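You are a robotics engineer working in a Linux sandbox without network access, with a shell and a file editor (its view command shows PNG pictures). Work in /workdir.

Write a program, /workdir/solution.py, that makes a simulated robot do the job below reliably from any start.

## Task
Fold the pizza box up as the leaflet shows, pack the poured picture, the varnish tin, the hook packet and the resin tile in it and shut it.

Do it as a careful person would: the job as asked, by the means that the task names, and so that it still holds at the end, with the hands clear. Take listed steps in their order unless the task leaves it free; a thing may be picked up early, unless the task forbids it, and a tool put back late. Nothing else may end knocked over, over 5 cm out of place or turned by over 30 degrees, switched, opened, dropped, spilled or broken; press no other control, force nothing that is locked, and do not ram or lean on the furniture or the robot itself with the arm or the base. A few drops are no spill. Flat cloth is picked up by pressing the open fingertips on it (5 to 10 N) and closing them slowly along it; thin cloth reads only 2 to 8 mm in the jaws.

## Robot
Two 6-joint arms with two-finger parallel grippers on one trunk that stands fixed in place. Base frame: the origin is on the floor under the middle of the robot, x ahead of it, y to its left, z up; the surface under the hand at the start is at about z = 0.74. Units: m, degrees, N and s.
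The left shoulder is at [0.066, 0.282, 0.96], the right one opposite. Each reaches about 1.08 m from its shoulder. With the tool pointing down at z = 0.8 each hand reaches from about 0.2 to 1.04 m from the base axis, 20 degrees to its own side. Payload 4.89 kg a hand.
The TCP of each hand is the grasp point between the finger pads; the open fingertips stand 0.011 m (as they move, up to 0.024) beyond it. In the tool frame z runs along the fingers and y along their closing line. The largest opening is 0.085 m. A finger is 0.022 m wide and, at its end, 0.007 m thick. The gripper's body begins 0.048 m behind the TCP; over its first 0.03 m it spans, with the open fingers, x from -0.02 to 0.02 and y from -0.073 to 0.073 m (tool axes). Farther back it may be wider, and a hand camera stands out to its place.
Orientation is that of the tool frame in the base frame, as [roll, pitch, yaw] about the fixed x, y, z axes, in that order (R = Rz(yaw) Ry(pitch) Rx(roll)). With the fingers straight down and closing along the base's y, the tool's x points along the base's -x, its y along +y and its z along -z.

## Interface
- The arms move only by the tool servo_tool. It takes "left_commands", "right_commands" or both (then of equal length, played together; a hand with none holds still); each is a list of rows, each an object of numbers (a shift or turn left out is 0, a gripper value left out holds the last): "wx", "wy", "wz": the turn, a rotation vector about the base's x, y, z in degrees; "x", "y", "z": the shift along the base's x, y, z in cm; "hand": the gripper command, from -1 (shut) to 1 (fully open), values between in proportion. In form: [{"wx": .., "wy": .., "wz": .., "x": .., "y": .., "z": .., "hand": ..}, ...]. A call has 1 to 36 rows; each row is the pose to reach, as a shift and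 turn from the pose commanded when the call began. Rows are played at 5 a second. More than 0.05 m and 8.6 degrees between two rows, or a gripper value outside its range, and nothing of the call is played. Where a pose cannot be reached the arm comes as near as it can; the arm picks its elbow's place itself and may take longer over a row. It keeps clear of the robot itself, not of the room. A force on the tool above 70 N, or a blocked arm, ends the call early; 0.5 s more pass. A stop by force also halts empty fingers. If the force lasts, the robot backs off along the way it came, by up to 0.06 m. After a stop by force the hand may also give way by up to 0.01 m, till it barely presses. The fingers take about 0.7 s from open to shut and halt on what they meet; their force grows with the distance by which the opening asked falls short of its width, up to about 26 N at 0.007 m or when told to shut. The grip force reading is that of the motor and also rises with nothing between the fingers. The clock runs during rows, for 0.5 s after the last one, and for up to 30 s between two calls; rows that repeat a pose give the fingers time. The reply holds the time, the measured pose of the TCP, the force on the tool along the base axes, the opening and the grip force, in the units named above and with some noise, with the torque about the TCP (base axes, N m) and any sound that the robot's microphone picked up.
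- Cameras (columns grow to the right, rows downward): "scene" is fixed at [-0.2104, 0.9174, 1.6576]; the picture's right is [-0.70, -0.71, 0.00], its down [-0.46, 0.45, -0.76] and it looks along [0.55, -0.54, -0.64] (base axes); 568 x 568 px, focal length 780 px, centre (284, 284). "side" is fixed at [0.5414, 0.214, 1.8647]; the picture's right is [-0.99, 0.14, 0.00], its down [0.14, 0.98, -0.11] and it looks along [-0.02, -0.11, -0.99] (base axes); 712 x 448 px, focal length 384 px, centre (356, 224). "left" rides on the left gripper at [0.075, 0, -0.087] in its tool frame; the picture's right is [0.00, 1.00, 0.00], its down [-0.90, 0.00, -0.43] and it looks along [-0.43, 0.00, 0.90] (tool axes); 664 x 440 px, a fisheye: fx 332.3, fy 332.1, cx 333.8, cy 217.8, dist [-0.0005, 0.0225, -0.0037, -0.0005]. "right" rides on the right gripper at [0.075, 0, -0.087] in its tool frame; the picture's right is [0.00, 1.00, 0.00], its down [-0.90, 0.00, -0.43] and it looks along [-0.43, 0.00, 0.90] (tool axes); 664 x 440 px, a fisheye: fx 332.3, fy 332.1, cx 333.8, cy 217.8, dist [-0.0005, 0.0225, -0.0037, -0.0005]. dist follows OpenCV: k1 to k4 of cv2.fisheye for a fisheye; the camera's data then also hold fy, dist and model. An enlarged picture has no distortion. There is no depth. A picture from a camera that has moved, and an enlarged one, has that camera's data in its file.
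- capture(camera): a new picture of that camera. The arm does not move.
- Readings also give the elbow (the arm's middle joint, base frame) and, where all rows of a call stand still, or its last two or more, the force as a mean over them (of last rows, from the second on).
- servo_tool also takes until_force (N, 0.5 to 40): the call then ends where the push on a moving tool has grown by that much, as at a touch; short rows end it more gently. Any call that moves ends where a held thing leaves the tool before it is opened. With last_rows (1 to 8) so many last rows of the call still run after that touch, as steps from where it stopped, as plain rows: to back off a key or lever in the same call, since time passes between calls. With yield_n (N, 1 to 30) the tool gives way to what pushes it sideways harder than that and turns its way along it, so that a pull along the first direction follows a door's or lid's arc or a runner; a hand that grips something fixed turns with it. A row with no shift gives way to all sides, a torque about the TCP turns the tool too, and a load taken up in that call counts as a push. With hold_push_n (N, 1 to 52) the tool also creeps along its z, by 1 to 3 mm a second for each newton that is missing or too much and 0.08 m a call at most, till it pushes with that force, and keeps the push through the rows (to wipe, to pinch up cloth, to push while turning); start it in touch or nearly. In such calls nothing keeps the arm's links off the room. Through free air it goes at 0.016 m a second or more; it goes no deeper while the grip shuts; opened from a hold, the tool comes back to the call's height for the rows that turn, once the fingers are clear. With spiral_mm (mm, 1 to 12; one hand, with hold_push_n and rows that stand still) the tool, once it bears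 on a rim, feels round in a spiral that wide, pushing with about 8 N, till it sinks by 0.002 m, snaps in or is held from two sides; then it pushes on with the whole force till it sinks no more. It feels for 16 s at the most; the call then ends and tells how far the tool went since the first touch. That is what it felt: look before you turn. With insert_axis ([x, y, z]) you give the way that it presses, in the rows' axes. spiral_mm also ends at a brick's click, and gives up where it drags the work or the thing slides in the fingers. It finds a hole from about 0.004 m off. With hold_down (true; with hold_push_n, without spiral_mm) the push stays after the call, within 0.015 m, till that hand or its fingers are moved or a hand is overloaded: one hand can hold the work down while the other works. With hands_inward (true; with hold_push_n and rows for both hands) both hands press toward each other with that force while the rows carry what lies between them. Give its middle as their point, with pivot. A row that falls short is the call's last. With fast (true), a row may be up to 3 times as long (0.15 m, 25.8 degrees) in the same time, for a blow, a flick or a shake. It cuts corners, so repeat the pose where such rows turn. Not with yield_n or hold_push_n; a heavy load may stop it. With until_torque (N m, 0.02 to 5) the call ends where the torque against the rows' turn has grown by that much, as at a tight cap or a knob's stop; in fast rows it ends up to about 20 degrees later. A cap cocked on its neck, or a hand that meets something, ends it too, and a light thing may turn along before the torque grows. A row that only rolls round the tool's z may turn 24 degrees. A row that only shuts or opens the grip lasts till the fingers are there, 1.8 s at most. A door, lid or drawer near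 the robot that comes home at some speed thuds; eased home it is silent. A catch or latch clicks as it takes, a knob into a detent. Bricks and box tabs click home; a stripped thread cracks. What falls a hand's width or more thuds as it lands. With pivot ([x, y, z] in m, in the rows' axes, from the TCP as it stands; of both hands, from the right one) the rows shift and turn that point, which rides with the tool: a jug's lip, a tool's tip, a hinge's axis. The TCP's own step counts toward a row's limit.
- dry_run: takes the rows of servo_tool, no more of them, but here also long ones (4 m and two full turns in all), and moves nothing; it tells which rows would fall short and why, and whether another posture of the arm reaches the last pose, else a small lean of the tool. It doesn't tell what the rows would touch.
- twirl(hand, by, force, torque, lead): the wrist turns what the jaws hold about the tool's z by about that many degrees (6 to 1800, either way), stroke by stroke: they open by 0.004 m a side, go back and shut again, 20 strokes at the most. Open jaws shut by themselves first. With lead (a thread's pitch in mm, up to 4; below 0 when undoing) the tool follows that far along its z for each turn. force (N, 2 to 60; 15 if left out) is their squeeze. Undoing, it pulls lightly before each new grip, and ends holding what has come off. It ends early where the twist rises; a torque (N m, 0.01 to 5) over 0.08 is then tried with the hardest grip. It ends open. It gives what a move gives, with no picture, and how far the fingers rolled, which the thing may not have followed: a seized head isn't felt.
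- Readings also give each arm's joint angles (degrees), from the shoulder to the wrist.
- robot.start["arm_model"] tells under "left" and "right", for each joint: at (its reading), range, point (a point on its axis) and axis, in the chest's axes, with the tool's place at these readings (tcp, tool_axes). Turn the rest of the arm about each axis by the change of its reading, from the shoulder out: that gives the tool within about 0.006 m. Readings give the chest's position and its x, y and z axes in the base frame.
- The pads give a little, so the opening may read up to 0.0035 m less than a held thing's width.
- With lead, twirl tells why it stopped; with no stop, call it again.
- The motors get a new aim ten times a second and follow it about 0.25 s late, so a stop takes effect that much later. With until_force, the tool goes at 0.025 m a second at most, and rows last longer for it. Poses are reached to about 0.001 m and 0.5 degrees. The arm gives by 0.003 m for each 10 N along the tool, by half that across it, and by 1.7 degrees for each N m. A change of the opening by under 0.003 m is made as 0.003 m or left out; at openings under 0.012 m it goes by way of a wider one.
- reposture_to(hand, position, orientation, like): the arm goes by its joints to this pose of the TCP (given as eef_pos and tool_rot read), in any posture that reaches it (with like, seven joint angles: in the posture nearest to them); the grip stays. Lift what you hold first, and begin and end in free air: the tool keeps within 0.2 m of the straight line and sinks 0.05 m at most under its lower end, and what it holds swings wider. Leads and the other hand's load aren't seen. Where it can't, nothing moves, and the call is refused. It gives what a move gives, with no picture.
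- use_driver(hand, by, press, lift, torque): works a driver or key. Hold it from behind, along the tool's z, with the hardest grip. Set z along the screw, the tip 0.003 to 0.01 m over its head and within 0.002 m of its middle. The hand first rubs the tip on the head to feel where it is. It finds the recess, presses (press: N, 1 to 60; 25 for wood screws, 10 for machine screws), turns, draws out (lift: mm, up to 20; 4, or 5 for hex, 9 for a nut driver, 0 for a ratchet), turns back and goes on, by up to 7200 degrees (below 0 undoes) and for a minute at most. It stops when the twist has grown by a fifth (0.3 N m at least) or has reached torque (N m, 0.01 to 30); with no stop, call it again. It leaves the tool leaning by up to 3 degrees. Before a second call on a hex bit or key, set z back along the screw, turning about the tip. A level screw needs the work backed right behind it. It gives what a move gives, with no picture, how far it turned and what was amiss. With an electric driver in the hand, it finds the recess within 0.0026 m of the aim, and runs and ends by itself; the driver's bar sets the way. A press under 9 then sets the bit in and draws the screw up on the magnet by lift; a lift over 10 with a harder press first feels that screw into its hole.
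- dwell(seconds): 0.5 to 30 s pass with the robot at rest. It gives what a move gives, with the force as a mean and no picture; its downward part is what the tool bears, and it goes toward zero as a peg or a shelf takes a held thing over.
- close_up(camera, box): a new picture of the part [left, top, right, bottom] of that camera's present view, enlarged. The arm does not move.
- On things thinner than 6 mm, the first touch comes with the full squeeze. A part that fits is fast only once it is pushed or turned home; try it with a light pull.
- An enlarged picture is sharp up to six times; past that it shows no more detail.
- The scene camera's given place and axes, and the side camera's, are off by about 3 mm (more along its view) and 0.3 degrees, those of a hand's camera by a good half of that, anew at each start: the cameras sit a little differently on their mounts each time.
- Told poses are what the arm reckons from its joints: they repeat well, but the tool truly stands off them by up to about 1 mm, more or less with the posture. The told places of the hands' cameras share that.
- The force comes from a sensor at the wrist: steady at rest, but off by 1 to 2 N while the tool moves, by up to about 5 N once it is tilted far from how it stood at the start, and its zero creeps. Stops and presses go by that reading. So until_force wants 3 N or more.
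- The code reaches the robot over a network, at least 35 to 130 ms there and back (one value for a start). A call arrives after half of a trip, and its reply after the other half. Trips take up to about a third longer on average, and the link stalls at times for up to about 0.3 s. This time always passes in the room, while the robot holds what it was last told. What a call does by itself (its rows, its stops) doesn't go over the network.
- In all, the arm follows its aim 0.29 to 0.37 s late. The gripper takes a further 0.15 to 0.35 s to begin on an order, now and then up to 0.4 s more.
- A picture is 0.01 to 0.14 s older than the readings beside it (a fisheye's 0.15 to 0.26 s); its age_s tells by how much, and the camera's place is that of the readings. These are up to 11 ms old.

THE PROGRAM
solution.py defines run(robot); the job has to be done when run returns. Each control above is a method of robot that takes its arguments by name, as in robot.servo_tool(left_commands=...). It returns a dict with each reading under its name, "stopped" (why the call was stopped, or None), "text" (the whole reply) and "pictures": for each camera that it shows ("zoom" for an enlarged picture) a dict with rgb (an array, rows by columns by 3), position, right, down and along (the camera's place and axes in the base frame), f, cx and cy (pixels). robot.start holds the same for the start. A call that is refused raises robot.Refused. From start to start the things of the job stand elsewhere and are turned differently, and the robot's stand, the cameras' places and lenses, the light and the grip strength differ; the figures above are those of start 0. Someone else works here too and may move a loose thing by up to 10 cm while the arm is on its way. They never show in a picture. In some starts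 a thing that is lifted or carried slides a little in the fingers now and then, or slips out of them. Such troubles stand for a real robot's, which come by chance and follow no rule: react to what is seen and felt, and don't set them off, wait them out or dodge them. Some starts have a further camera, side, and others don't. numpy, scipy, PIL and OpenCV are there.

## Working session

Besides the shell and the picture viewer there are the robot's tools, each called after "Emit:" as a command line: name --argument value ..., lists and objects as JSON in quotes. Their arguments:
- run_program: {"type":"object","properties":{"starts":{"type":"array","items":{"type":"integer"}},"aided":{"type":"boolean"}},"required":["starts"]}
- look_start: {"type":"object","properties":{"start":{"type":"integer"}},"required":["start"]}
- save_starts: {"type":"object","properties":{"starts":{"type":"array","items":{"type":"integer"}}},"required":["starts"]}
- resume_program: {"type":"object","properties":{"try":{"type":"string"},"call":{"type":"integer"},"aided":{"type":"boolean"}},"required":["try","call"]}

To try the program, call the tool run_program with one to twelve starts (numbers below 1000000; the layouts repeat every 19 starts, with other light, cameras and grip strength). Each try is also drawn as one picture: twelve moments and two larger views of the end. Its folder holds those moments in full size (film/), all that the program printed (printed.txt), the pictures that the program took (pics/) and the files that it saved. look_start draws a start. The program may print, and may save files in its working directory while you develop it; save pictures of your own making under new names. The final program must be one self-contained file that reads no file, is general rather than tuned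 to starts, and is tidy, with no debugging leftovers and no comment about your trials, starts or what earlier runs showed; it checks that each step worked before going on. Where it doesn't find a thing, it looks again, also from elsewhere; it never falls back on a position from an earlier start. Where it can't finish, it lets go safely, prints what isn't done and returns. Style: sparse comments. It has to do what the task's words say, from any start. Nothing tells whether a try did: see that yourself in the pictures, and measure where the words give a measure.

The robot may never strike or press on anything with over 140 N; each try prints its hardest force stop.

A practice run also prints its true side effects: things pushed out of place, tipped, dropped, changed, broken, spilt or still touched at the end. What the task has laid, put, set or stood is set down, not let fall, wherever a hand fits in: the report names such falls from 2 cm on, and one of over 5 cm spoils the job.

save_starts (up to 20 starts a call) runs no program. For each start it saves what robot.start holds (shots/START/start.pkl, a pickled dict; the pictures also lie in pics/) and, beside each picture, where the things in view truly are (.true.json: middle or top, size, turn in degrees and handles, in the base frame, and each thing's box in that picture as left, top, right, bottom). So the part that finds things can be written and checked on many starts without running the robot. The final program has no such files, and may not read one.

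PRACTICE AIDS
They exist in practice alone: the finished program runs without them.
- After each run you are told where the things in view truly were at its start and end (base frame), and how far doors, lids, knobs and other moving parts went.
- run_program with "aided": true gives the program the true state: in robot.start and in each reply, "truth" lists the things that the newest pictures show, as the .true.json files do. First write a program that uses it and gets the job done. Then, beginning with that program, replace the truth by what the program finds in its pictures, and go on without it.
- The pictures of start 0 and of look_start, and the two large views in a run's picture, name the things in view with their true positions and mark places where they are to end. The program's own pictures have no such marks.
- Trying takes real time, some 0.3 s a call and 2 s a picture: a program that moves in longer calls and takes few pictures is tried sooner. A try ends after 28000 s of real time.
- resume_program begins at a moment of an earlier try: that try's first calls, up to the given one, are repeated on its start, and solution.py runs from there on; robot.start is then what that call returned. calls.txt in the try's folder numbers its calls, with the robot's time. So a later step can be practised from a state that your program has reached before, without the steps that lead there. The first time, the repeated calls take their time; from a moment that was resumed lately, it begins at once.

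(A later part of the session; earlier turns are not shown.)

```bash
cd /workdir && ls && ls runs | tail -30
```

```text
L
__pycache__
geo.py
mk.sh
mont.py
pics
runs
shots
solution.py
src
start0
top.py
util.py
v
002_start10
003_start4
004_start17
005_start16
006_start16
007_start16
008_start16
009_start16
010_start16
011_start16
012_start16
013_start16
014_start16
015_start16
016_start16
017_start16
018_start16
019_start16
020_start16
021_start16
022_start16
023_start16
024_start16
025_start16
```

```bash
cd /workdir && cat src/core.py && cat src/fold.py
```

```text
import re

import numpy as np
import cv2
from scipy.spatial.transform import Rotation as Rot, Slerp

HANDS = ('left', 'right')
UP = np.array([0.0, 0.0, 1.0])


def unit(v):
    v = np.asarray(v, float)
    return v / np.linalg.norm(v)


def rot(axis, deg):
    return Rot.from_rotvec(unit(axis) * np.radians(deg)).as_matrix()


def tool(z, x):
    """Tool axes with the fingers along z and the camera on the side of x."""
    z = unit(z)
    x = unit(np.asarray(x, float) - z * np.dot(x, z))
    return np.column_stack([x, np.cross(z, x), z])


def angle_between(Ra, Rb):
    return np.degrees(Rot.from_matrix(Rb @ Ra.T).magnitude())


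class Arms:
    def __init__(self, robot):
        self.robot = robot
        self.last = robot.start
        self.p, self.R, self.g = {}, {}, {}
        for h in HANDS:
            self.sync(h)
            self.g[h] = min(self.last[h + '_grip_width'], 0.085)

    def pos(self, h):
        return np.array(self.last[h + '_eef_pos'])

    def ori(self, h):
        return Rot.from_euler('xyz', self.last[h + '_tool_rot'], degrees=True).as_matrix()

    def force(self, h):
        return np.array(self.last[h + '_force'])

    def width(self, h):
        return self.last[h + '_grip_width']

    def sync(self, h):
        self.p[h], self.R[h] = self.pos(h), self.ori(h)

    def row(self, h, p, R, g):
        d = (p - self.p[h]) * 100
        w = Rot.from_matrix(R @ self.R[h].T).as_rotvec(degrees=True)
        r = dict(x=d[0], y=d[1], z=d[2], wx=w[0], wy=w[1], wz=w[2])
        if g is not None:
            r['hand'] = np.clip(g / 0.0425 - 1, -1, 1)
        return {k: float(v) for k, v in r.items()}

    def play(self, paths, carrying=False, **kw):
        """paths: {hand: [(position, axes, opening or None), ...]}, all of one length."""
        n = len(next(iter(paths.values())))
        i = 0
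        while i < n:
            j = min(i + 36, n)
            for h, path in paths.items():
                while j > i + 1 and any(angle_between(self.R[h], q[1]) > 170 for q in path[i:j]):
                    j -= 1
            args = {h + '_commands': [self.row(h, *q) for q in path[i:j]] for h, path in paths.items()}
            self.last = self.robot.servo_tool(**args, **kw)
            for h, path in paths.items():
                self.p[h], self.R[h] = path[j - 1][0].copy(), path[j - 1][1].copy()
                for q in path[i:j]:
                    if q[2] is not None:
                        self.g[h] = q[2]
            stop = self.last['stopped']
            if stop:
                for h in paths:
                    self.sync(h)
                row = re.search(r'row (\d+)', stop)
                if carrying or 'left the tool' not in stop or not row:
                    return stop
                j = i + max(1, min(int(row.group(1)), j - i))
                rest = {h: path[min(j, n - 1)] for h, path in paths.items()}
                if self.move(carrying=True, **rest, **kw):
                    return self.last['stopped']
            i = j
        return None

    def move(self, step=0.04, turn=8.0, rest=0, **kw):
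        """left=, right=: a waypoint (position, axes, opening) or a list of them; None keeps the value."""
        ways = {}
        for h in HANDS:
            w = kw.pop(h, None)
            if w is None:
                continue
            p, R, pts = self.p[h], self.R[h], []
            for q in (w if isinstance(w, list) else [w]):
                q = tuple(q) + (None,) * (3 - len(q))
                p = p if q[0] is None else np.asarray(q[0], float)
                R = R if q[1] is None else q[1]
                pts.append((p, R, q[2]))
            ways[h] = pts
        legs = max(len(w) for w in ways.values())
        paths = {h: [] for h in ways}
        at = {h: (self.p[h], self.R[h], self.g[h]) for h in ways}
        for k in range(legs):
            to = {h: w[min(k, len(w) - 1)] for h, w in ways.items()}
            n = max(max(np.linalg.norm(to[h][0] - at[h][0]) / step, angle_between(at[h][1], to[h][1]) / turn) for h in ways)
            n = max(1, int(np.ceil(n - 1e-6)))
            for h in ways:
                (p0, R0, g0), (p1, R1, g1) = at[h], to[h]
                w = Rot.from_matrix(R1 @ R0.T).as_rotvec()
                for t in np.arange(1, n + 1) / n:
                    g = None if g1 is None else g0 + (g1 - g0) * t
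                    paths[h].append((p0 + (p1 - p0) * t, Rot.from_rotvec(w * t).as_matrix() @ R0, g))
                at[h] = (p1, R1, g0 if g1 is None else g1)
        for h in paths:
            paths[h] += [paths[h][-1]] * rest
        return self.play(paths, **kw)

    def grip(self, **widths):
        return self.play({h: [(self.p[h], self.R[h], g)] for h, g in widths.items()})


def project(cam, P):
    d = np.asarray(P, float) - cam['position']
    x, y, z = d @ cam['right'], d @ cam['down'], d @ cam['along']
    if cam.get('model') == 'fisheye':
        r = np.maximum(np.hypot(x, y), 1e-9)
        t = np.arctan2(r, z)
        k = cam['dist']
        s = t * (1 + k[0] * t**2 + k[1] * t**4 + k[2] * t**6 + k[3] * t**8) / r
        s = np.where(t < 1.35, s, 1e5)
    else:
        s = np.where(z > 1e-3, 1 / np.maximum(z, 1e-3), 1e5)
    return np.stack([cam['cx'] + cam['f'] * x * s, cam['cy'] + cam.get('fy', cam['f']) * y * s], -1)


PAD = 0.0062
CARD = 0.003


def tip_length(g):
    return float(np.sqrt(0.05715**2 - (g / 2 - 0.0053)**2) - 0.0326)


def cosd(a):
    return np.cos(np.radians(a))


def sind(a):
    return np.sin(np.radians(a))


class Job:
    def __init__(self, robot):
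        self.robot = robot
        self.A = Arms(robot)
        self.table = 0.74
        self.press = (10,)

    def set_frame(self, o, v):
        self.o = np.array([o[0], o[1], self.table])
        self.v = unit([v[0], v[1], 0])
        self.u = np.cross(self.v, UP)
        self.u *= np.sign(self.u[0])
        self.F, self.L = ('left', 'right') if self.v[1] < 0 else ('right', 'left')

    def at(self, u, v, z=0.0):
        return self.o + self.u * u + self.v * v + UP * z

    def own(self, h):
        return -self.v if h == self.F else self.v

    def pad(self, point, out, tilt, cam, g):
        """Pose that puts the inner edge of the outer fingertip at point, leaning outward by tilt."""
        R = tool(-out * sind(tilt) - UP * cosd(tilt), cam)
        side = np.sign(R[:, 1] @ (out * cosd(tilt) - UP * sind(tilt)))
        return point - R @ [0, side * g / 2, tip_length(g)], R, g

    def tips(self, point, cam, g, z=-UP):
        R = tool(z, cam)
        return point - R[:, 2] * tip_length(g), R, g

    def rise(self, h, z=0.12):
        p = self.A.p[h].copy()
        if p[2] < self.table + z:
            p[2] = self.table + z
            self.A.move(**{h: (p,)})

    def go(self, h, pose, z=0.12):
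        """Up, over and down."""
        a, b = self.A.p[h].copy(), pose[0].copy()
        a[2], b[2] = max(a[2], self.table + z), max(b[2], self.table + z)
        self.A.move(**{h: [(a,), (b,) + tuple(pose[1:]), pose]}, rest=1)

    def park(self, h):
        self.go(h, self.tips(self.at(0, 0.07, 0.2) + self.own(h) * 0.3, self.own(h), 0.04))

    def hold(self, h, u, v, force=45, g=0.04, cam=None):
        A = self.A
        cam = self.own(h) if cam is None else cam
        self.go(h, self.tips(self.at(u, v, 0.009), cam, g))
        A.move(**{h: self.tips(self.at(u, v, 0.0), cam, g)}, step=0.003)
        A.move(**{h: (None,)}, rest=4, hold_push_n=force, hold_down=True)
        f = A.force(h) * [1, 1, 0]
        A.move(**{h: (A.p[h] + f / 4000,)}, rest=2, hold_push_n=force, hold_down=True)
        self.note('hold')

    def release(self, h, z=0.12):
        self.A.sync(h)
        self.rise(h, z)

    def pry(self, h, hinge, out, r, cam, load, top=40):
        """Push the card's edge towards its crease and carry it up by friction."""
        A = self.A
        P = lambda s, z: self.pad(hinge + out * s + UP * z, out, 5, cam, 0.04)
        self.go(h, P(r + 0.007, 0.008), z=0.075)
        arc = [P((r - load) * cosd(t), (r - load) * sind(t)) for t in np.arange(0, top + 0.1, min(4, 0.17 / r))]
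        A.move(**{h: [P(r + 0.007, -0.0035), P(r - load, -0.0035), P(r - load, -0.0035)] + arc}, step=0.004, rest=1)
        self.note('pried')
        A.move(**{h: [P(r * cosd(top) + 0.012, r * sind(top)), P(r + 0.014, 0.012)]}, step=0.02)

    def crease(self, h, hinge, out, r, cam, over=174, g=0.04):
        A = self.A
        P = lambda s, z, a: self.pad(hinge + out * s + UP * z, out, a, cam, g)
        for attempt in range(3):
            self.pry(h, hinge, out, r, cam, 0.009 + 0.003 * attempt)
            A.move(**{h: [P(r + 0.012, 0, 15), P(r - 0.006, 0, 15), P(0.6 * r, 0.005, 30), P(0.45 * r, 0.45 * r, 25)]}, step=0.005, rest=2)
            self.note('under')
            if A.force(h) @ out > 1.5:
                break
            self.rise(h, 0.075)
        rho = r - 0.008
        Q = lambda t: P(rho * cosd(t) + CARD / 2 * sind(t), CARD / 2 + rho * sind(t) - CARD / 2 * cosd(t), np.interp(t, [70, 110], [20, 6]))
        A.move(**{h: [Q(t) for t in np.linspace(70, over, 11)] + [(Q(over)[0] - UP * d,) for d in (0.004, 0.008, 0.011)]}, rest=2)
        self.note('over')
        A.last = self.robot.dwell(seconds=6)
        self.note('held')
        A.move(**{h: [Q(t) for t in np.linspace(over - 15, 80, 6)]}, rest=1)
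        self.note('back')
        self.rise(h, 0.09)

    def seat_front(self):
        A, h = self.A, self.F
        P = lambda z: self.tips(self.at(0, -0.0965 + 0.007, z), -self.u, 0.0)
        self.go(h, P(0.058))
        A.move(**{h: P(0.051)}, step=0.003)
        A.move(**{h: (None,)}, rest=8, hold_push_n=20)
        self.note('seated')
        self.release(h)

    def raise_lid(self):
        A, h = self.A, self.L

        def P(t, g):
            d, n = self.v * cosd(t) + UP * sind(t), -self.v * sind(t) + UP * cosd(t)
            lean = t * 0.6
            z = self.v * sind(lean) - UP * cosd(lean)
            return self.tips(self.at(0, 0.0965, 0.0015) + d * 0.2312 - z * 0.018, -self.u, g, z)
        self.go(h, P(0, 0.04), z=0.09)
        A.grip(**{h: 0.0})
        self.note('flap gripped')
        A.move(**{h: [P(t, 0) for t in np.linspace(0, 60, 10)]}, rest=2)
        self.note('lid 60')
        A.move(**{h: [P(t, 0) for t in np.linspace(55, 35, 4)]}, rest=2)
        A.grip(**{h: 0.04})
        A.move(**{h: (A.p[h] - A.R[h][:, 2] * 0.05,)})
        self.note('lid free')

    def shut(self):
        A, h = self.A, self.L
        P = lambda s, z, a: self.pad(self.at(0, 0.0965 - s, z), self.v, a, -self.u, 0.04)
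        B = lambda t: P(-0.205 * cosd(t) - 0.0015 * sind(t), 0.0015 + 0.205 * sind(t) - 0.0015 * cosd(t), np.interp(t, [20, 90], [60, 25]))
        C = lambda t, back=0.0: P(0.157 * sind(t) - 0.0015 * cosd(t) - back, 0.0496 + 0.157 * cosd(t) + 0.0015 * sind(t), np.interp(t, [0, 80], [25, 8]))
        self.go(h, P(-0.26, 0.05, 60), z=0.22)
        A.move(**{h: [B(t) for t in np.linspace(18, 90, 10)]}, rest=1)
        self.note('lid up')
        A.move(**{h: [C(t) for t in np.linspace(8, 45, 5)]}, rest=1)
        self.note('45')
        self.release(self.F)
        self.go(self.F, self.tips(self.at(0, -0.25, 0.1), -self.v, 0.04))
        for t in (55, 65, 72, 78, 84, 90, 92):
            A.move(**{h: C(t, np.interp(t, [55, 72, 80, 90], [0, 0.005, 0.005, 0]))}, step=0.01, rest=2)
            self.note(f'{t}')
        A.last = self.robot.dwell(seconds=8)
        self.note('pressed')
        A.move(**{h: (A.p[h] + UP * 0.1,)}, step=0.01, rest=3)
        self.note('released')

    def raise_front(self):
        A, h, out, cam = self.A, self.F, -self.v, -self.u
        hinge = self.at(0, -0.0965)
        P = lambda s, z, a: self.pad(hinge - out * s + UP * z, out, a, cam, 0.04)
        self.pry(h, hinge, out, 0.0995, cam, 0.0045, 42)
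        self.note('free')
        A.move(**{h: [P(-0.110, 0, 12), P(-0.095, 0, 12), P(-0.089, 0.012, 30), P(-0.086, 0.022, 40)]}, step=0.005, rest=1)
        self.note('under')
        A.move(**{h: [P(-0.080, 0.032, 48), P(-0.047, 0.044, 48)]}, step=0.008, rest=1)
        self.note('in')
        A.move(**{h: [P(-0.064 * cosd(t) - 0.0015, 0.064 * sind(t), np.interp(t, [45, 90], [48, 18])) for t in np.linspace(50, 95, 7)]}, rest=1)
        self.note('front up')
        A.move(**{h: [P(-0.045, 0.06, 40), P(-0.1, 0.075, 45)]}, rest=1)
        self.note('let go')

    def tuck_front(self):
        A, h, out, cam = self.A, self.F, -self.v, -self.u
        hinge = self.at(0, -0.0965)

        def P(s, z, a, g):
            return self.pad(hinge - out * (s - g * cosd(a)) + UP * (z - g * sind(a)), out, a, cam, g)

        def push(s0, z0, rho, t, a, g=None):
            """The inner finger on a panel that leans inward by t from its crease at (s0, z0)."""
            d, n = np.array([sind(t), cosd(t)]), np.array([cosd(t), -sind(t)])
            across, up = np.array([cosd(a), sind(a)]), np.array([-sind(a), cosd(a)])
            corners = [0 * up, PAD * across, 0.0135 * across + 0.006 * up]
            q = np.array([s0, z0]) + d * rho - n * (CARD / 2 + max(c @ n for c in corners))
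            return P(q[0], q[1], a, (q[0] + np.interp(t, [140, 175], [0.004, CARD / 2])) / cosd(a) if g is None else g)
        self.go(h, P(-0.105, 0.055, 45, 0.042), z=0.09)
        A.move(**{h: [push(0, 0.0015, 0.08, t, 45, 0.042) for t in np.linspace(-45, 0, 8)]}, step=0.012, rest=1)
        self.note('up')
        for lo, hi in ((15, 45), (55, 85)):
            A.move(**{h: [push(0.003, 0.0496, 0.032, t, np.interp(t, [15, 85], [45, 25]), 0.042) for t in np.linspace(lo, hi, 4)]}, rest=1)
            self.note(f'{hi}')
        for lo, hi in ((90, 105), (110, 120), (125, 150), (155, 180)):
            A.move(**{h: [push(0.0067, 0.0496, np.interp(t, [90, 120, 165], [0.03, 0.032, 0.04]), t, np.interp(t, [90, 160], [25, 0])) for t in np.linspace(lo, hi, 5)]}, rest=3)
            self.note(f'{hi}')
        A.grip(**{h: 0.0})
        A.move(**{h: (None,)}, rest=3)
        self.note('squeezed')
        A.grip(**{h: 0.03})
        self.rise(h)
        self.note('front done')

    def ear(self, h, side, end, over=148, wait=5):
        """Straddle an ear with the fingers and turn it about its crease."""
        A = self.A
        hinge = self.at(side * 0.0915, end * 0.0932, 0.024)
        flip = 1 if side > 0 else -1

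        def P(t, g=0.006):
            d = self.v * end * cosd(t) - self.u * side * sind(t)
            return self.tips(hinge + d * 0.041, d * flip, g)
        self.go(h, P(-30, 0.06), z=0.09)
        A.move(**{h: P(-20)}, turn=3, rest=3)
        self.note('ear in')
        A.move(**{h: [P(t) for t in np.linspace(-20, over, 23)]}, rest=2)
        A.last = self.robot.dwell(seconds=wait)
        self.note('ear over')
        A.move(**{h: [P(t) for t in np.linspace(over - 8, 85, 9)] + [P(85, 0.03)]}, rest=3)
        self.rise(h, 0.09)
        self.note('ear')

    def drag(self, o, v, depth=0.001):
        A = self.A
        spots = {self.F: -0.04, self.L: 0.24}
        pose = lambda h, z: self.tips(self.at(0, spots[h], z), self.own(h), 0.04)
        A.move(**{h: [pose(h, 0.1), pose(h, 0.008)] for h in HANDS}, rest=1)
        A.move(**{h: pose(h, -depth) for h in HANDS}, step=0.003, rest=1)
        self.note('drag0')
        o0, v0 = self.o, self.v
        ways = {h: [] for h in HANDS}
        for t in np.linspace(0, 1, 7)[1:]:
            self.set_frame(o0 + (o - o0) * t, v0 + (v - v0) * t)
            for h in HANDS:
                ways[h].append(pose(h, -depth))
        A.move(**ways, step=0.012, rest=1)
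        self.note('drag1')
        A.move(**{h: pose(h, 0.1) for h in HANDS})
```

```bash
cd /workdir && cat src/dev.py && cat src/e6.py && cat src/e7.py && cat mk.sh L mont.py
```

```text
def truth(r):
    return {t['name'].replace('pizza box ', ''): t for t in r.get('truth', [])}


def angles(r):
    return ' '.join(f"{n}={t['now']:.0f}" for n, t in sorted(truth(r).items()) if 'now' in t)


def true_frame(r):
    T = truth(r)
    c = np.array(T['pizza box']['centre'])
    a = np.radians(T['pizza box']['yaw'])
    for n in ('lid flap', 'lid'):
        if n in T and abs(T[n]['now']) < 1 and abs(T[n]['centre'][2] - 0.741) < 0.002 and T['pizza box'].get('tilt', 0) < 1:
            v = np.array(T[n]['centre']) - c
            a2 = np.arctan2(v[1], v[0]) - np.pi / 2
            if abs((a2 - a + np.pi) % (2 * np.pi) - np.pi) < 0.02:
                a = a2
                break
    return np.array([c[0], c[1], 0.74]), rot(UP, np.degrees(a))


def log(*a):
    with open('log.txt', 'a') as f:
        print(*a, file=f)


def fmt(v, k=1, d=1):
    return '[' + ' '.join(f'{x * k:.{d}f}' for x in v) + ']'


def show(A, o, B, tag='', hands=HANDS):
    s = ' | '.join(f"{h[0]} {fmt(B.T @ (A.pos(h) - o), 1000)} f{fmt(B.T @ A.force(h))} w{A.width(h) * 1000:.0f}" for h in hands)
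    T = truth(A.last)
    b = T.get('pizza box')
    extra = [l[:110] for l in A.last['text'].split('\n') if (':' not in l or any(k in l for k in ('sound', 'reach', 'stop', 'click', 'short', 'heard'))) and 'so far' not in l]
    short = lambda n: ''.join(w[0] for w in n.split()) if n != 'lid' else 'lid'
    log(f"{A.last.get('clock')} {tag} {s}", ' '.join(f"{short(n)}={t['now']:.0f}" for n, t in sorted(T.items()) if 'now' in t and abs(t['now']) > 0.6 and short(n) not in HIDE),
        '' if b is None else f"box{fmt(B.T @ (np.array(b['centre']) - o), 1000, 0)} y{b['yaw']:.0f} t{b['tilt']}", extra if extra else '')


def zoom_at(robot, camera, P, half=55):
    cam = robot.capture(camera=camera)['pictures'][camera]
    u = project(cam, P)
    h, w = cam['rgb'].shape[:2]
    a, b = half, half * h / w
    x, y = np.clip(u[0], a, w - a), np.clip(u[1], b, h - b)
    return robot.close_up(camera=camera, box=[int(x - a), int(y - b), int(x + a), int(y + b)])


def dev_note(self, tag=''):
    A = self.A
    B = np.column_stack([self.u, self.v, UP])
    show(A, self.o, B, tag)


def dev_locate(self, snap=False):
    if snap or 'pizza box' not in truth(self.A.last):
        self.A.last = dict(self.A.last, truth=self.robot.capture(camera='side')['truth'])
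    o, B = true_frame(self.A.last)
    T = truth(self.A.last)
    v = B[:, 1]
    vs = [np.cross(t['axis'], UP) for t in T.values() if 'axis' in t and abs(np.dot(t['axis'], v)) < 0.1 and abs(t['axis'][2]) < 0.05]
    for n in ('lid', 'lid flap'):
        if n in T and T[n]['pivot'][2] < 0.745:
            d = np.array(T[n]['pivot']) - o
            v = unit(d * [1, 1, 0])
    self.set_frame(o, v)


HIDE = ()
EDGES = {16: 0.445, 17: 0.465, 2: 0.575}


Job.note = dev_note
Job.locate = dev_locate

def run(robot):
    J = Job(robot); A=J.A
    J.locate(True)
    F,L=J.F,J.L
    J.hold(L,0,0.065,50); J.locate()
    J.press=(1,4,10,25)
    J.crease(F,J.at(-0.0915,-0.05),-J.u,0.047,-J.v); J.locate()
    J.go(F,J.tips(J.at(0.1,-0.08,0.1),-J.v,0.04))
    J.press=(15,)
    J.crease(F,J.at(0.0915,-0.05),J.u,0.047,-J.v); J.locate()
    J.rise(F)
    J.release(L)
    J.hold(L,0,0.25,25); J.locate()
    J.ear(F,1,-1,148,3); J.ear(F,-1,-1,148,15)
    J.release(L)
    J.hold(F,0,-0.16,25); J.locate()
    J.ear(L,1,1,142,5); J.ear(L,-1,1,148,8)
    J.release(F)
    J.hold(L,0,0.055,35); J.locate()
    J.raise_front(); J.locate()
    J.tuck_front()
    J.release(L); J.park(L); J.park(F)
    zoom_at(robot,'scene',J.at(0,0,0.02),90)

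HIDE=('lfe','rfe')
def run(robot):
    J = Job(robot); A=J.A
    J.locate(True)
    F,L=J.F,J.L
    J.go(L,J.tips(J.at(0,0.33,0.12),J.v,0.04))
    J.seat_front()
    J.hold(F,0,0.17,50); J.locate()
    J.crease(L,J.at(-0.087,0.285),-J.u,0.039,J.v); J.locate()
    J.crease(L,J.at(0.087,0.285),J.u,0.039,J.v); J.locate()
    J.go(L,J.tips(J.at(-0.05,0.38,0.1),-J.u,0.04))
    J.release(F)
    J.hold(F,0.04,0.175,50); J.locate()
    J.crease(L,J.at(-0.05,0.3277),J.v,0.038,-J.u); J.locate()
    J.release(F)
    J.hold(F,0,-0.05,30); J.locate()
    J.raise_lid(); J.locate()
    J.shut()
    J.rise(L,0.3)
    zoom_at(robot,'scene',J.at(0,0,0.02),110)
#!/bin/bash
cd /workdir; cat src/core.py src/fold.py src/dev.py "$@" > solution.py; python3 -m py_compile solution.py
#!/bin/bash
d=$(ls -d /workdir/runs/* | tail -1); echo $d; cat $d/log.txt
import sys,glob
from PIL import Image
# usage: mont.py cols width files...
cols,w=int(sys.argv[1]),int(sys.argv[2]); fs=sys.argv[3:]
ims=[Image.open(f).convert('RGB') for f in fs]
h=max(int(i.size[1]*w/i.size[0]) for i in ims)
rows=(len(ims)+cols-1)//cols
M=Image.new('RGB',(w*cols,h*rows))
for i,im in enumerate(ims): M.paste(im.resize((w,int(im.size[1]*w/im.size[0])),Image.LANCZOS),((i%cols)*w,(i//cols)*h))
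M.save('/workdir/v/m.jpg',quality=88)
```

```bash
cd /workdir
./L | cut -c1-260 | tail -32; ls runs/025_start16 runs/025_start16/film; tail -45 runs/025_start16/calls.txt | cut -c1-150
```

```text
350.7 hold l [0.7 169.5 24.0] f[-5.5 -3.6 48.3] w46 | r [-0.3 329.7 143.4] f[-0.1 0.0 1.0] w40 iw=91 lbe=83 ls=89 rbe=86 rs=92 wt=88 box[0 1 2] y178 t0 
361.0 pried l [2.5 168.6 23.6] f[-3.0 -3.1 48.6] w47 | r [-97.2 286.2 42.0] f[-15.1 4.4 2.4] w42 iw=91 lbe=83 ls=89 rbe=86 rlw=28 rs=92 wt=88 box[1 -0 2] y179 t0 
366.7 under l [2.8 168.9 23.9] f[-2.1 -1.8 48.4] w44 | r [-100.8 285.5 46.0] f[-14.6 2.2 3.4] w44 iw=91 lbe=83 ls=89 rbe=86 rlw=33 rs=92 wt=88 box[1 -0 2] y179 t0 
370.6 over l [2.8 168.9 23.9] f[-1.7 -1.7 48.4] w44 | r [-40.0 283.9 26.1] f[-9.5 -0.2 18.7] w45 iw=91 lbe=83 ls=89 rbe=86 rlw=172 rs=92 wt=88 box[1 -0 2] y179 t0 
377.1 held l [2.8 168.9 23.9] f[-1.6 -1.5 48.1] w44 | r [-40.1 283.9 26.0] f[-9.3 -0.3 18.6] w45 iw=91 lbe=83 ls=89 rbe=86 rlw=172 rs=92 wt=88 box[1 -0 2] y179 t0 
379.2 back l [3.2 168.9 23.8] f[-2.2 -2.1 48.7] w46 | r [-80.3 284.5 59.1] f[0.7 0.2 0.5] w40 iw=91 lbe=83 ls=89 rbe=86 rlw=102 rs=92 wt=88 box[1 -0 2] y179 t0 
387.5 pried l [-1.7 169.0 23.8] f[-2.8 -2.6 49.0] w46 | r [97.3 285.9 45.7] f[11.5 2.7 1.5] w43 iw=91 lbe=83 llw=33 ls=89 rbe=86 rlw=102 rs=92 wt=88 box[1 -0 2] y178 t0 
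391.9 under l [-1.9 169.1 23.8] f[-2.7 -2.3 48.8] w46 | r [99.8 284.8 48.4] f[10.2 -0.7 2.8] w43 iw=91 lbe=83 llw=43 ls=89 rbe=86 rlw=102 rs=92 wt=88 box[1 -0 2] y178 t0 
395.8 over l [-2.1 169.2 23.8] f[-2.7 -1.7 48.6] w46 | r [42.5 283.8 26.7] f[6.2 -0.9 14.0] w44 iw=91 lbe=83 llw=172 ls=89 rbe=86 rlw=102 rs=92 wt=88 box[1 -0 2] y178 t0 
402.4 held l [-2.1 169.3 23.8] f[-2.7 -1.8 48.5] w46 | r [42.5 283.9 26.6] f[6.0 -0.8 14.3] w44 iw=91 lbe=83 llw=172 ls=89 rbe=86 rlw=102 rs=92 wt=88 box[1 -0 2] y178 t0 
404.5 back l [-2.0 169.3 23.8] f[-2.9 -1.8 48.4] w46 | r [81.6 284.6 58.9] f[-0.6 -0.2 1.2] w40 iw=91 lbe=83 llw=102 ls=89 rbe=86 rlw=102 rs=92 wt=88 box[1 -0 2] y178 t0 
419.9 hold l [40.2 174.9 23.5] f[-7.2 -4.3 49.2] w47 | r [-49.7 379.6 122.7] f[-0.0 -0.3 0.9] w40 iw=91 lbe=83 llw=102 ls=89 rbe=86 rlw=102 rs=92 wt=88 box[-0 -1 2] y178 t0 
426.5 pried l [40.6 175.3 23.6] f[-6.9 -6.4 48.9] w47 | r [-49.9 337.7 46.0] f[-4.2 17.6 8.1] w45 iw=91 lbe=83 llw=102 ls=89 lf=35 rbe=86 rlw=102 rs=92 wt=88 box[1 -1 2] y178 t0 
430.9 under l [40.7 175.3 23.6] f[-7.1 -5.9 49.0] w47 | r [-49.4 336.5 46.3] f[1.4 3.7 -0.8] w42 iw=91 lbe=83 llw=102 ls=89 lf=50 rbe=86 rlw=102 rs=92 wt=88 box[1 -1 2] y178 t0 
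435.4 over l [40.5 175.3 23.6] f[-6.5 -5.7 48.3] w47 | r [-49.5 283.3 27.7] f[-4.1 8.7 19.1] w44 iw=91 lbe=83 llw=102 ls=89 lf=172 rbe=86 rlw=102 rs=92 wt=88 box[1 -1 2] y178 t0 
441.9 held l [40.5 175.3 23.6] f[-6.5 -5.6 48.3] w47 | r [-49.4 283.2 27.9] f[-4.3 8.4 18.9] w44 iw=91 lbe=83 llw=102 ls=89 lf=172 rbe=86 rlw=102 rs=92 wt=88 box[1 -1 2] y178 t0 
444.1 back l [40.7 175.3 23.6] f[-6.9 -6.1 48.8] w47 | r [-49.0 320.9 59.0] f[0.3 -1.0 0.0] w40 iw=91 lbe=83 llw=102 ls=89 lf=103 rbe=86 rlw=102 rs=92 wt=88 box[1 -1 2] y178 t0 
454.2 hold l [0.6 -50.1 24.8] f[-3.9 -1.5 29.7] w42 | r [-49.1 322.8 89.7] f[0.3 -0.4 0.3] w40 fw=89 iw=91 lbe=83 llw=102 ls=89 lf=103 rbe=86 rlw=102 rs=92 wt=88 box[0 0 1] y178 t0 
457.8 flap gripped l [0.4 -50.1 24.8] f[-4.1 -1.4 30.0] w42 | r [0.3 327.6 41.7] f[0.5 -0.3 2.1] w3 fw=89 iw=91 lbe=83 llw=102 ls=89 lf=90 rbe=86 rlw=102 rs=92 wt=88 box[0 0 1] y178 t0 
460.9 lid 60 l [0.4 -49.8 24.9] f[-3.7 -1.0 30.5] w42 | r [0.0 185.4 236.3] f[1.0 -2.5 -5.3] w3 fw=89 iw=91 lbe=87 llw=102 ls=89 lid=9 lf=62 rbe=88 rlw=102 rs=91 wt=88 box[0 1 2] y178 t0 
465.9 lid free l [0.4 -49.7 24.8] f[-3.4 -0.8 29.4] w42 | r [0.5 252.5 220.0] f[-0.2 0.3 1.5] w40 bw=11 fw=89 iw=91 lbe=83 ls=89 lid=-2 lf=83 rbe=86 rlw=102 rs=91 wt=88 box[0 1 1] y178 t0 
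473.1 lid up l [0.5 -50.7 24.9] f[-3.5 -0.2 29.8] w42 | r [0.6 88.8 235.6] f[-0.1 -0.6 0.5] w40 bw=11 fw=89 iw=91 lbe=83 llw=102 ls=89 lid=-2 rbe=86 rlw=102 rs=91 wt=88 box[0 0 1] y178 t0 
474.4 45 l [0.6 -50.8 24.9] f[-3.2 -0.8 29.2] w42 | r [0.4 29.4 224.0] f[-0.3 0.0 0.3] w40 bw=11 fw=89 iw=91 lbe=83 llw=102 ls=89 lid=-2 rbe=86 rlw=102 rs=91 wt=88 box[0 0 1] y178 t0 ['right hand out of reach, approached as far as the arm can: row 3 (row 3: th
481.6 55 l [-0.1 -249.4 121.9] f[0.1 0.2 -0.1] w39 | r [0.5 11.2 204.8] f[0.3 -0.0 -0.2] w40 bw=12 fw=89 iw=91 lbe=83 llw=102 ls=89 lid=-2 rbe=86 rlw=102 rs=91 wt=88 box[0 0 1] y178 t0 
483.3 65 l [-0.2 -249.5 121.9] f[0.0 0.2 0.0] w39 | r [0.6 -1.3 180.2] f[0.5 -0.3 0.7] w40 bw=12 fw=89 iw=91 lbe=83 llw=102 ls=89 lid=-2 rbe=86 rlw=102 rs=91 wt=88 box[0 0 1] y178 t0 
484.8 72 l [-0.1 -249.4 121.9] f[0.2 0.2 -0.3] w39 | r [0.7 -6.4 162.4] f[0.3 -0.3 1.0] w40 bw=12 fw=89 iw=91 lbe=83 llw=102 ls=89 lid=-2 rbe=86 rlw=102 rs=91 wt=88 box[0 0 1] y178 t0 
486.3 78 l [-0.2 -249.5 121.9] f[0.1 0.2 -0.2] w39 | r [0.8 -11.7 145.9] f[-0.1 0.4 1.1] w40 bw=12 fw=89 iw=91 lbe=83 llw=102 ls=89 lid=-2 rbe=86 rlw=102 rs=91 wt=88 box[0 0 1] y178 t0 
487.8 84 l [-0.2 -249.5 121.9] f[0.0 0.3 -0.2] w39 | r [0.7 -16.7 130.1] f[0.3 -0.0 1.2] w40 bw=12 fw=89 iw=91 lbe=83 llw=102 ls=89 lid=-2 rbe=86 rlw=102 rs=91 wt=88 box[0 0 1] y178 t0 
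489.3 90 l [-0.2 -249.5 121.9] f[0.2 0.1 -0.3] w39 | r [1.0 -20.7 113.5] f[0.4 -0.1 0.7] w40 bw=12 fw=89 iw=91 lbe=83 llw=102 ls=89 lid=-2 rbe=86 rlw=102 rs=91 wt=88 box[0 0 1] y178 t0 
490.6 92 l [-0.2 -249.5 121.9] f[0.3 0.2 -0.2] w39 | r [0.8 -20.5 107.7] f[0.2 -0.4 1.0] w40 bw=12 fw=89 iw=91 lbe=83 llw=102 ls=89 lid=-2 rbe=86 rlw=102 rs=91 wt=88 box[0 0 1] y178 t0 
499.1 pressed l [-0.2 -249.5 121.9] f[0.0 0.1 -0.4] w39 | r [0.8 -20.5 107.8] f[0.4 -0.3 1.2] w40 bw=12 fw=89 iw=91 lbe=83 llw=102 ls=89 lid=-2 rbe=86 rlw=102 rs=91 wt=88 box[0 0 1] y178 t0 
502.4 released l [-0.2 -249.5 121.9] f[0.1 0.3 -0.2] w39 | r [0.7 -20.9 207.6] f[0.1 -0.1 -0.3] w40 bw=12 fw=89 iw=91 lbe=83 llw=102 ls=89 lid=-2 rbe=86 rs=91 wt=88 box[0 0 1] y178 t0 
runs/025_start16:
calls.txt
film
film.png
log.txt
pics
printed.txt
solution.py

runs/025_start16/film:
00_301s.png
01_318s.png
02_336s.png
03_355s.png
04_377s.png
05_402s.png
06_426s.png
07_450s.png
08_474s.png
09_502s.png
10_504s.png
11_504s.png
136 409.1 s servo_tool
137 410.3 s servo_tool
138 411.4 s servo_tool
139 413.5 s servo_tool
140 414.8 s servo_tool
141 417.3 s servo_tool
142 419.9 s servo_tool
143 421.8 s servo_tool
144 426.5 s servo_tool
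145 427.6 s servo_tool
146 430.9 s servo_tool
147 435.4 s servo_tool
148 441.9 s dwell
149 444.1 s servo_tool
150 444.9 s servo_tool
151 446.1 s servo_tool
152 447.0 s servo_tool
153 449.9 s servo_tool
154 451.2 s servo_tool
155 452.9 s servo_tool
156 454.2 s servo_tool
157 456.3 s servo_tool
158 457.8 s servo_tool
159 460.9 s servo_tool
160 462.8 s servo_tool
161 464.8 s servo_tool
162 465.9 s servo_tool
163 470.0 s servo_tool
164 473.1 s servo_tool
165 474.4 s servo_tool
166 475.8 s servo_tool
167 476.7 s servo_tool
168 479.0 s servo_tool
169 481.6 s servo_tool
170 483.3 s servo_tool
171 484.8 s servo_tool
172 486.3 s servo_tool
173 487.8 s servo_tool
174 489.3 s servo_tool
175 490.6 s servo_tool
176 499.1 s dwell
177 502.4 s servo_tool
178 503.9 s servo_tool
179 504.0 s capture
180 504.1 s close_up
```

```bash
cd /workdir && python3 mont.py 4 400 runs/025_start16/film/* && ls start0/pics
```

```text
000_left.json
000_left.png
000_right.json
000_right.png
000_scene.json
000_scene.png
000_side.json
000_side.png
```

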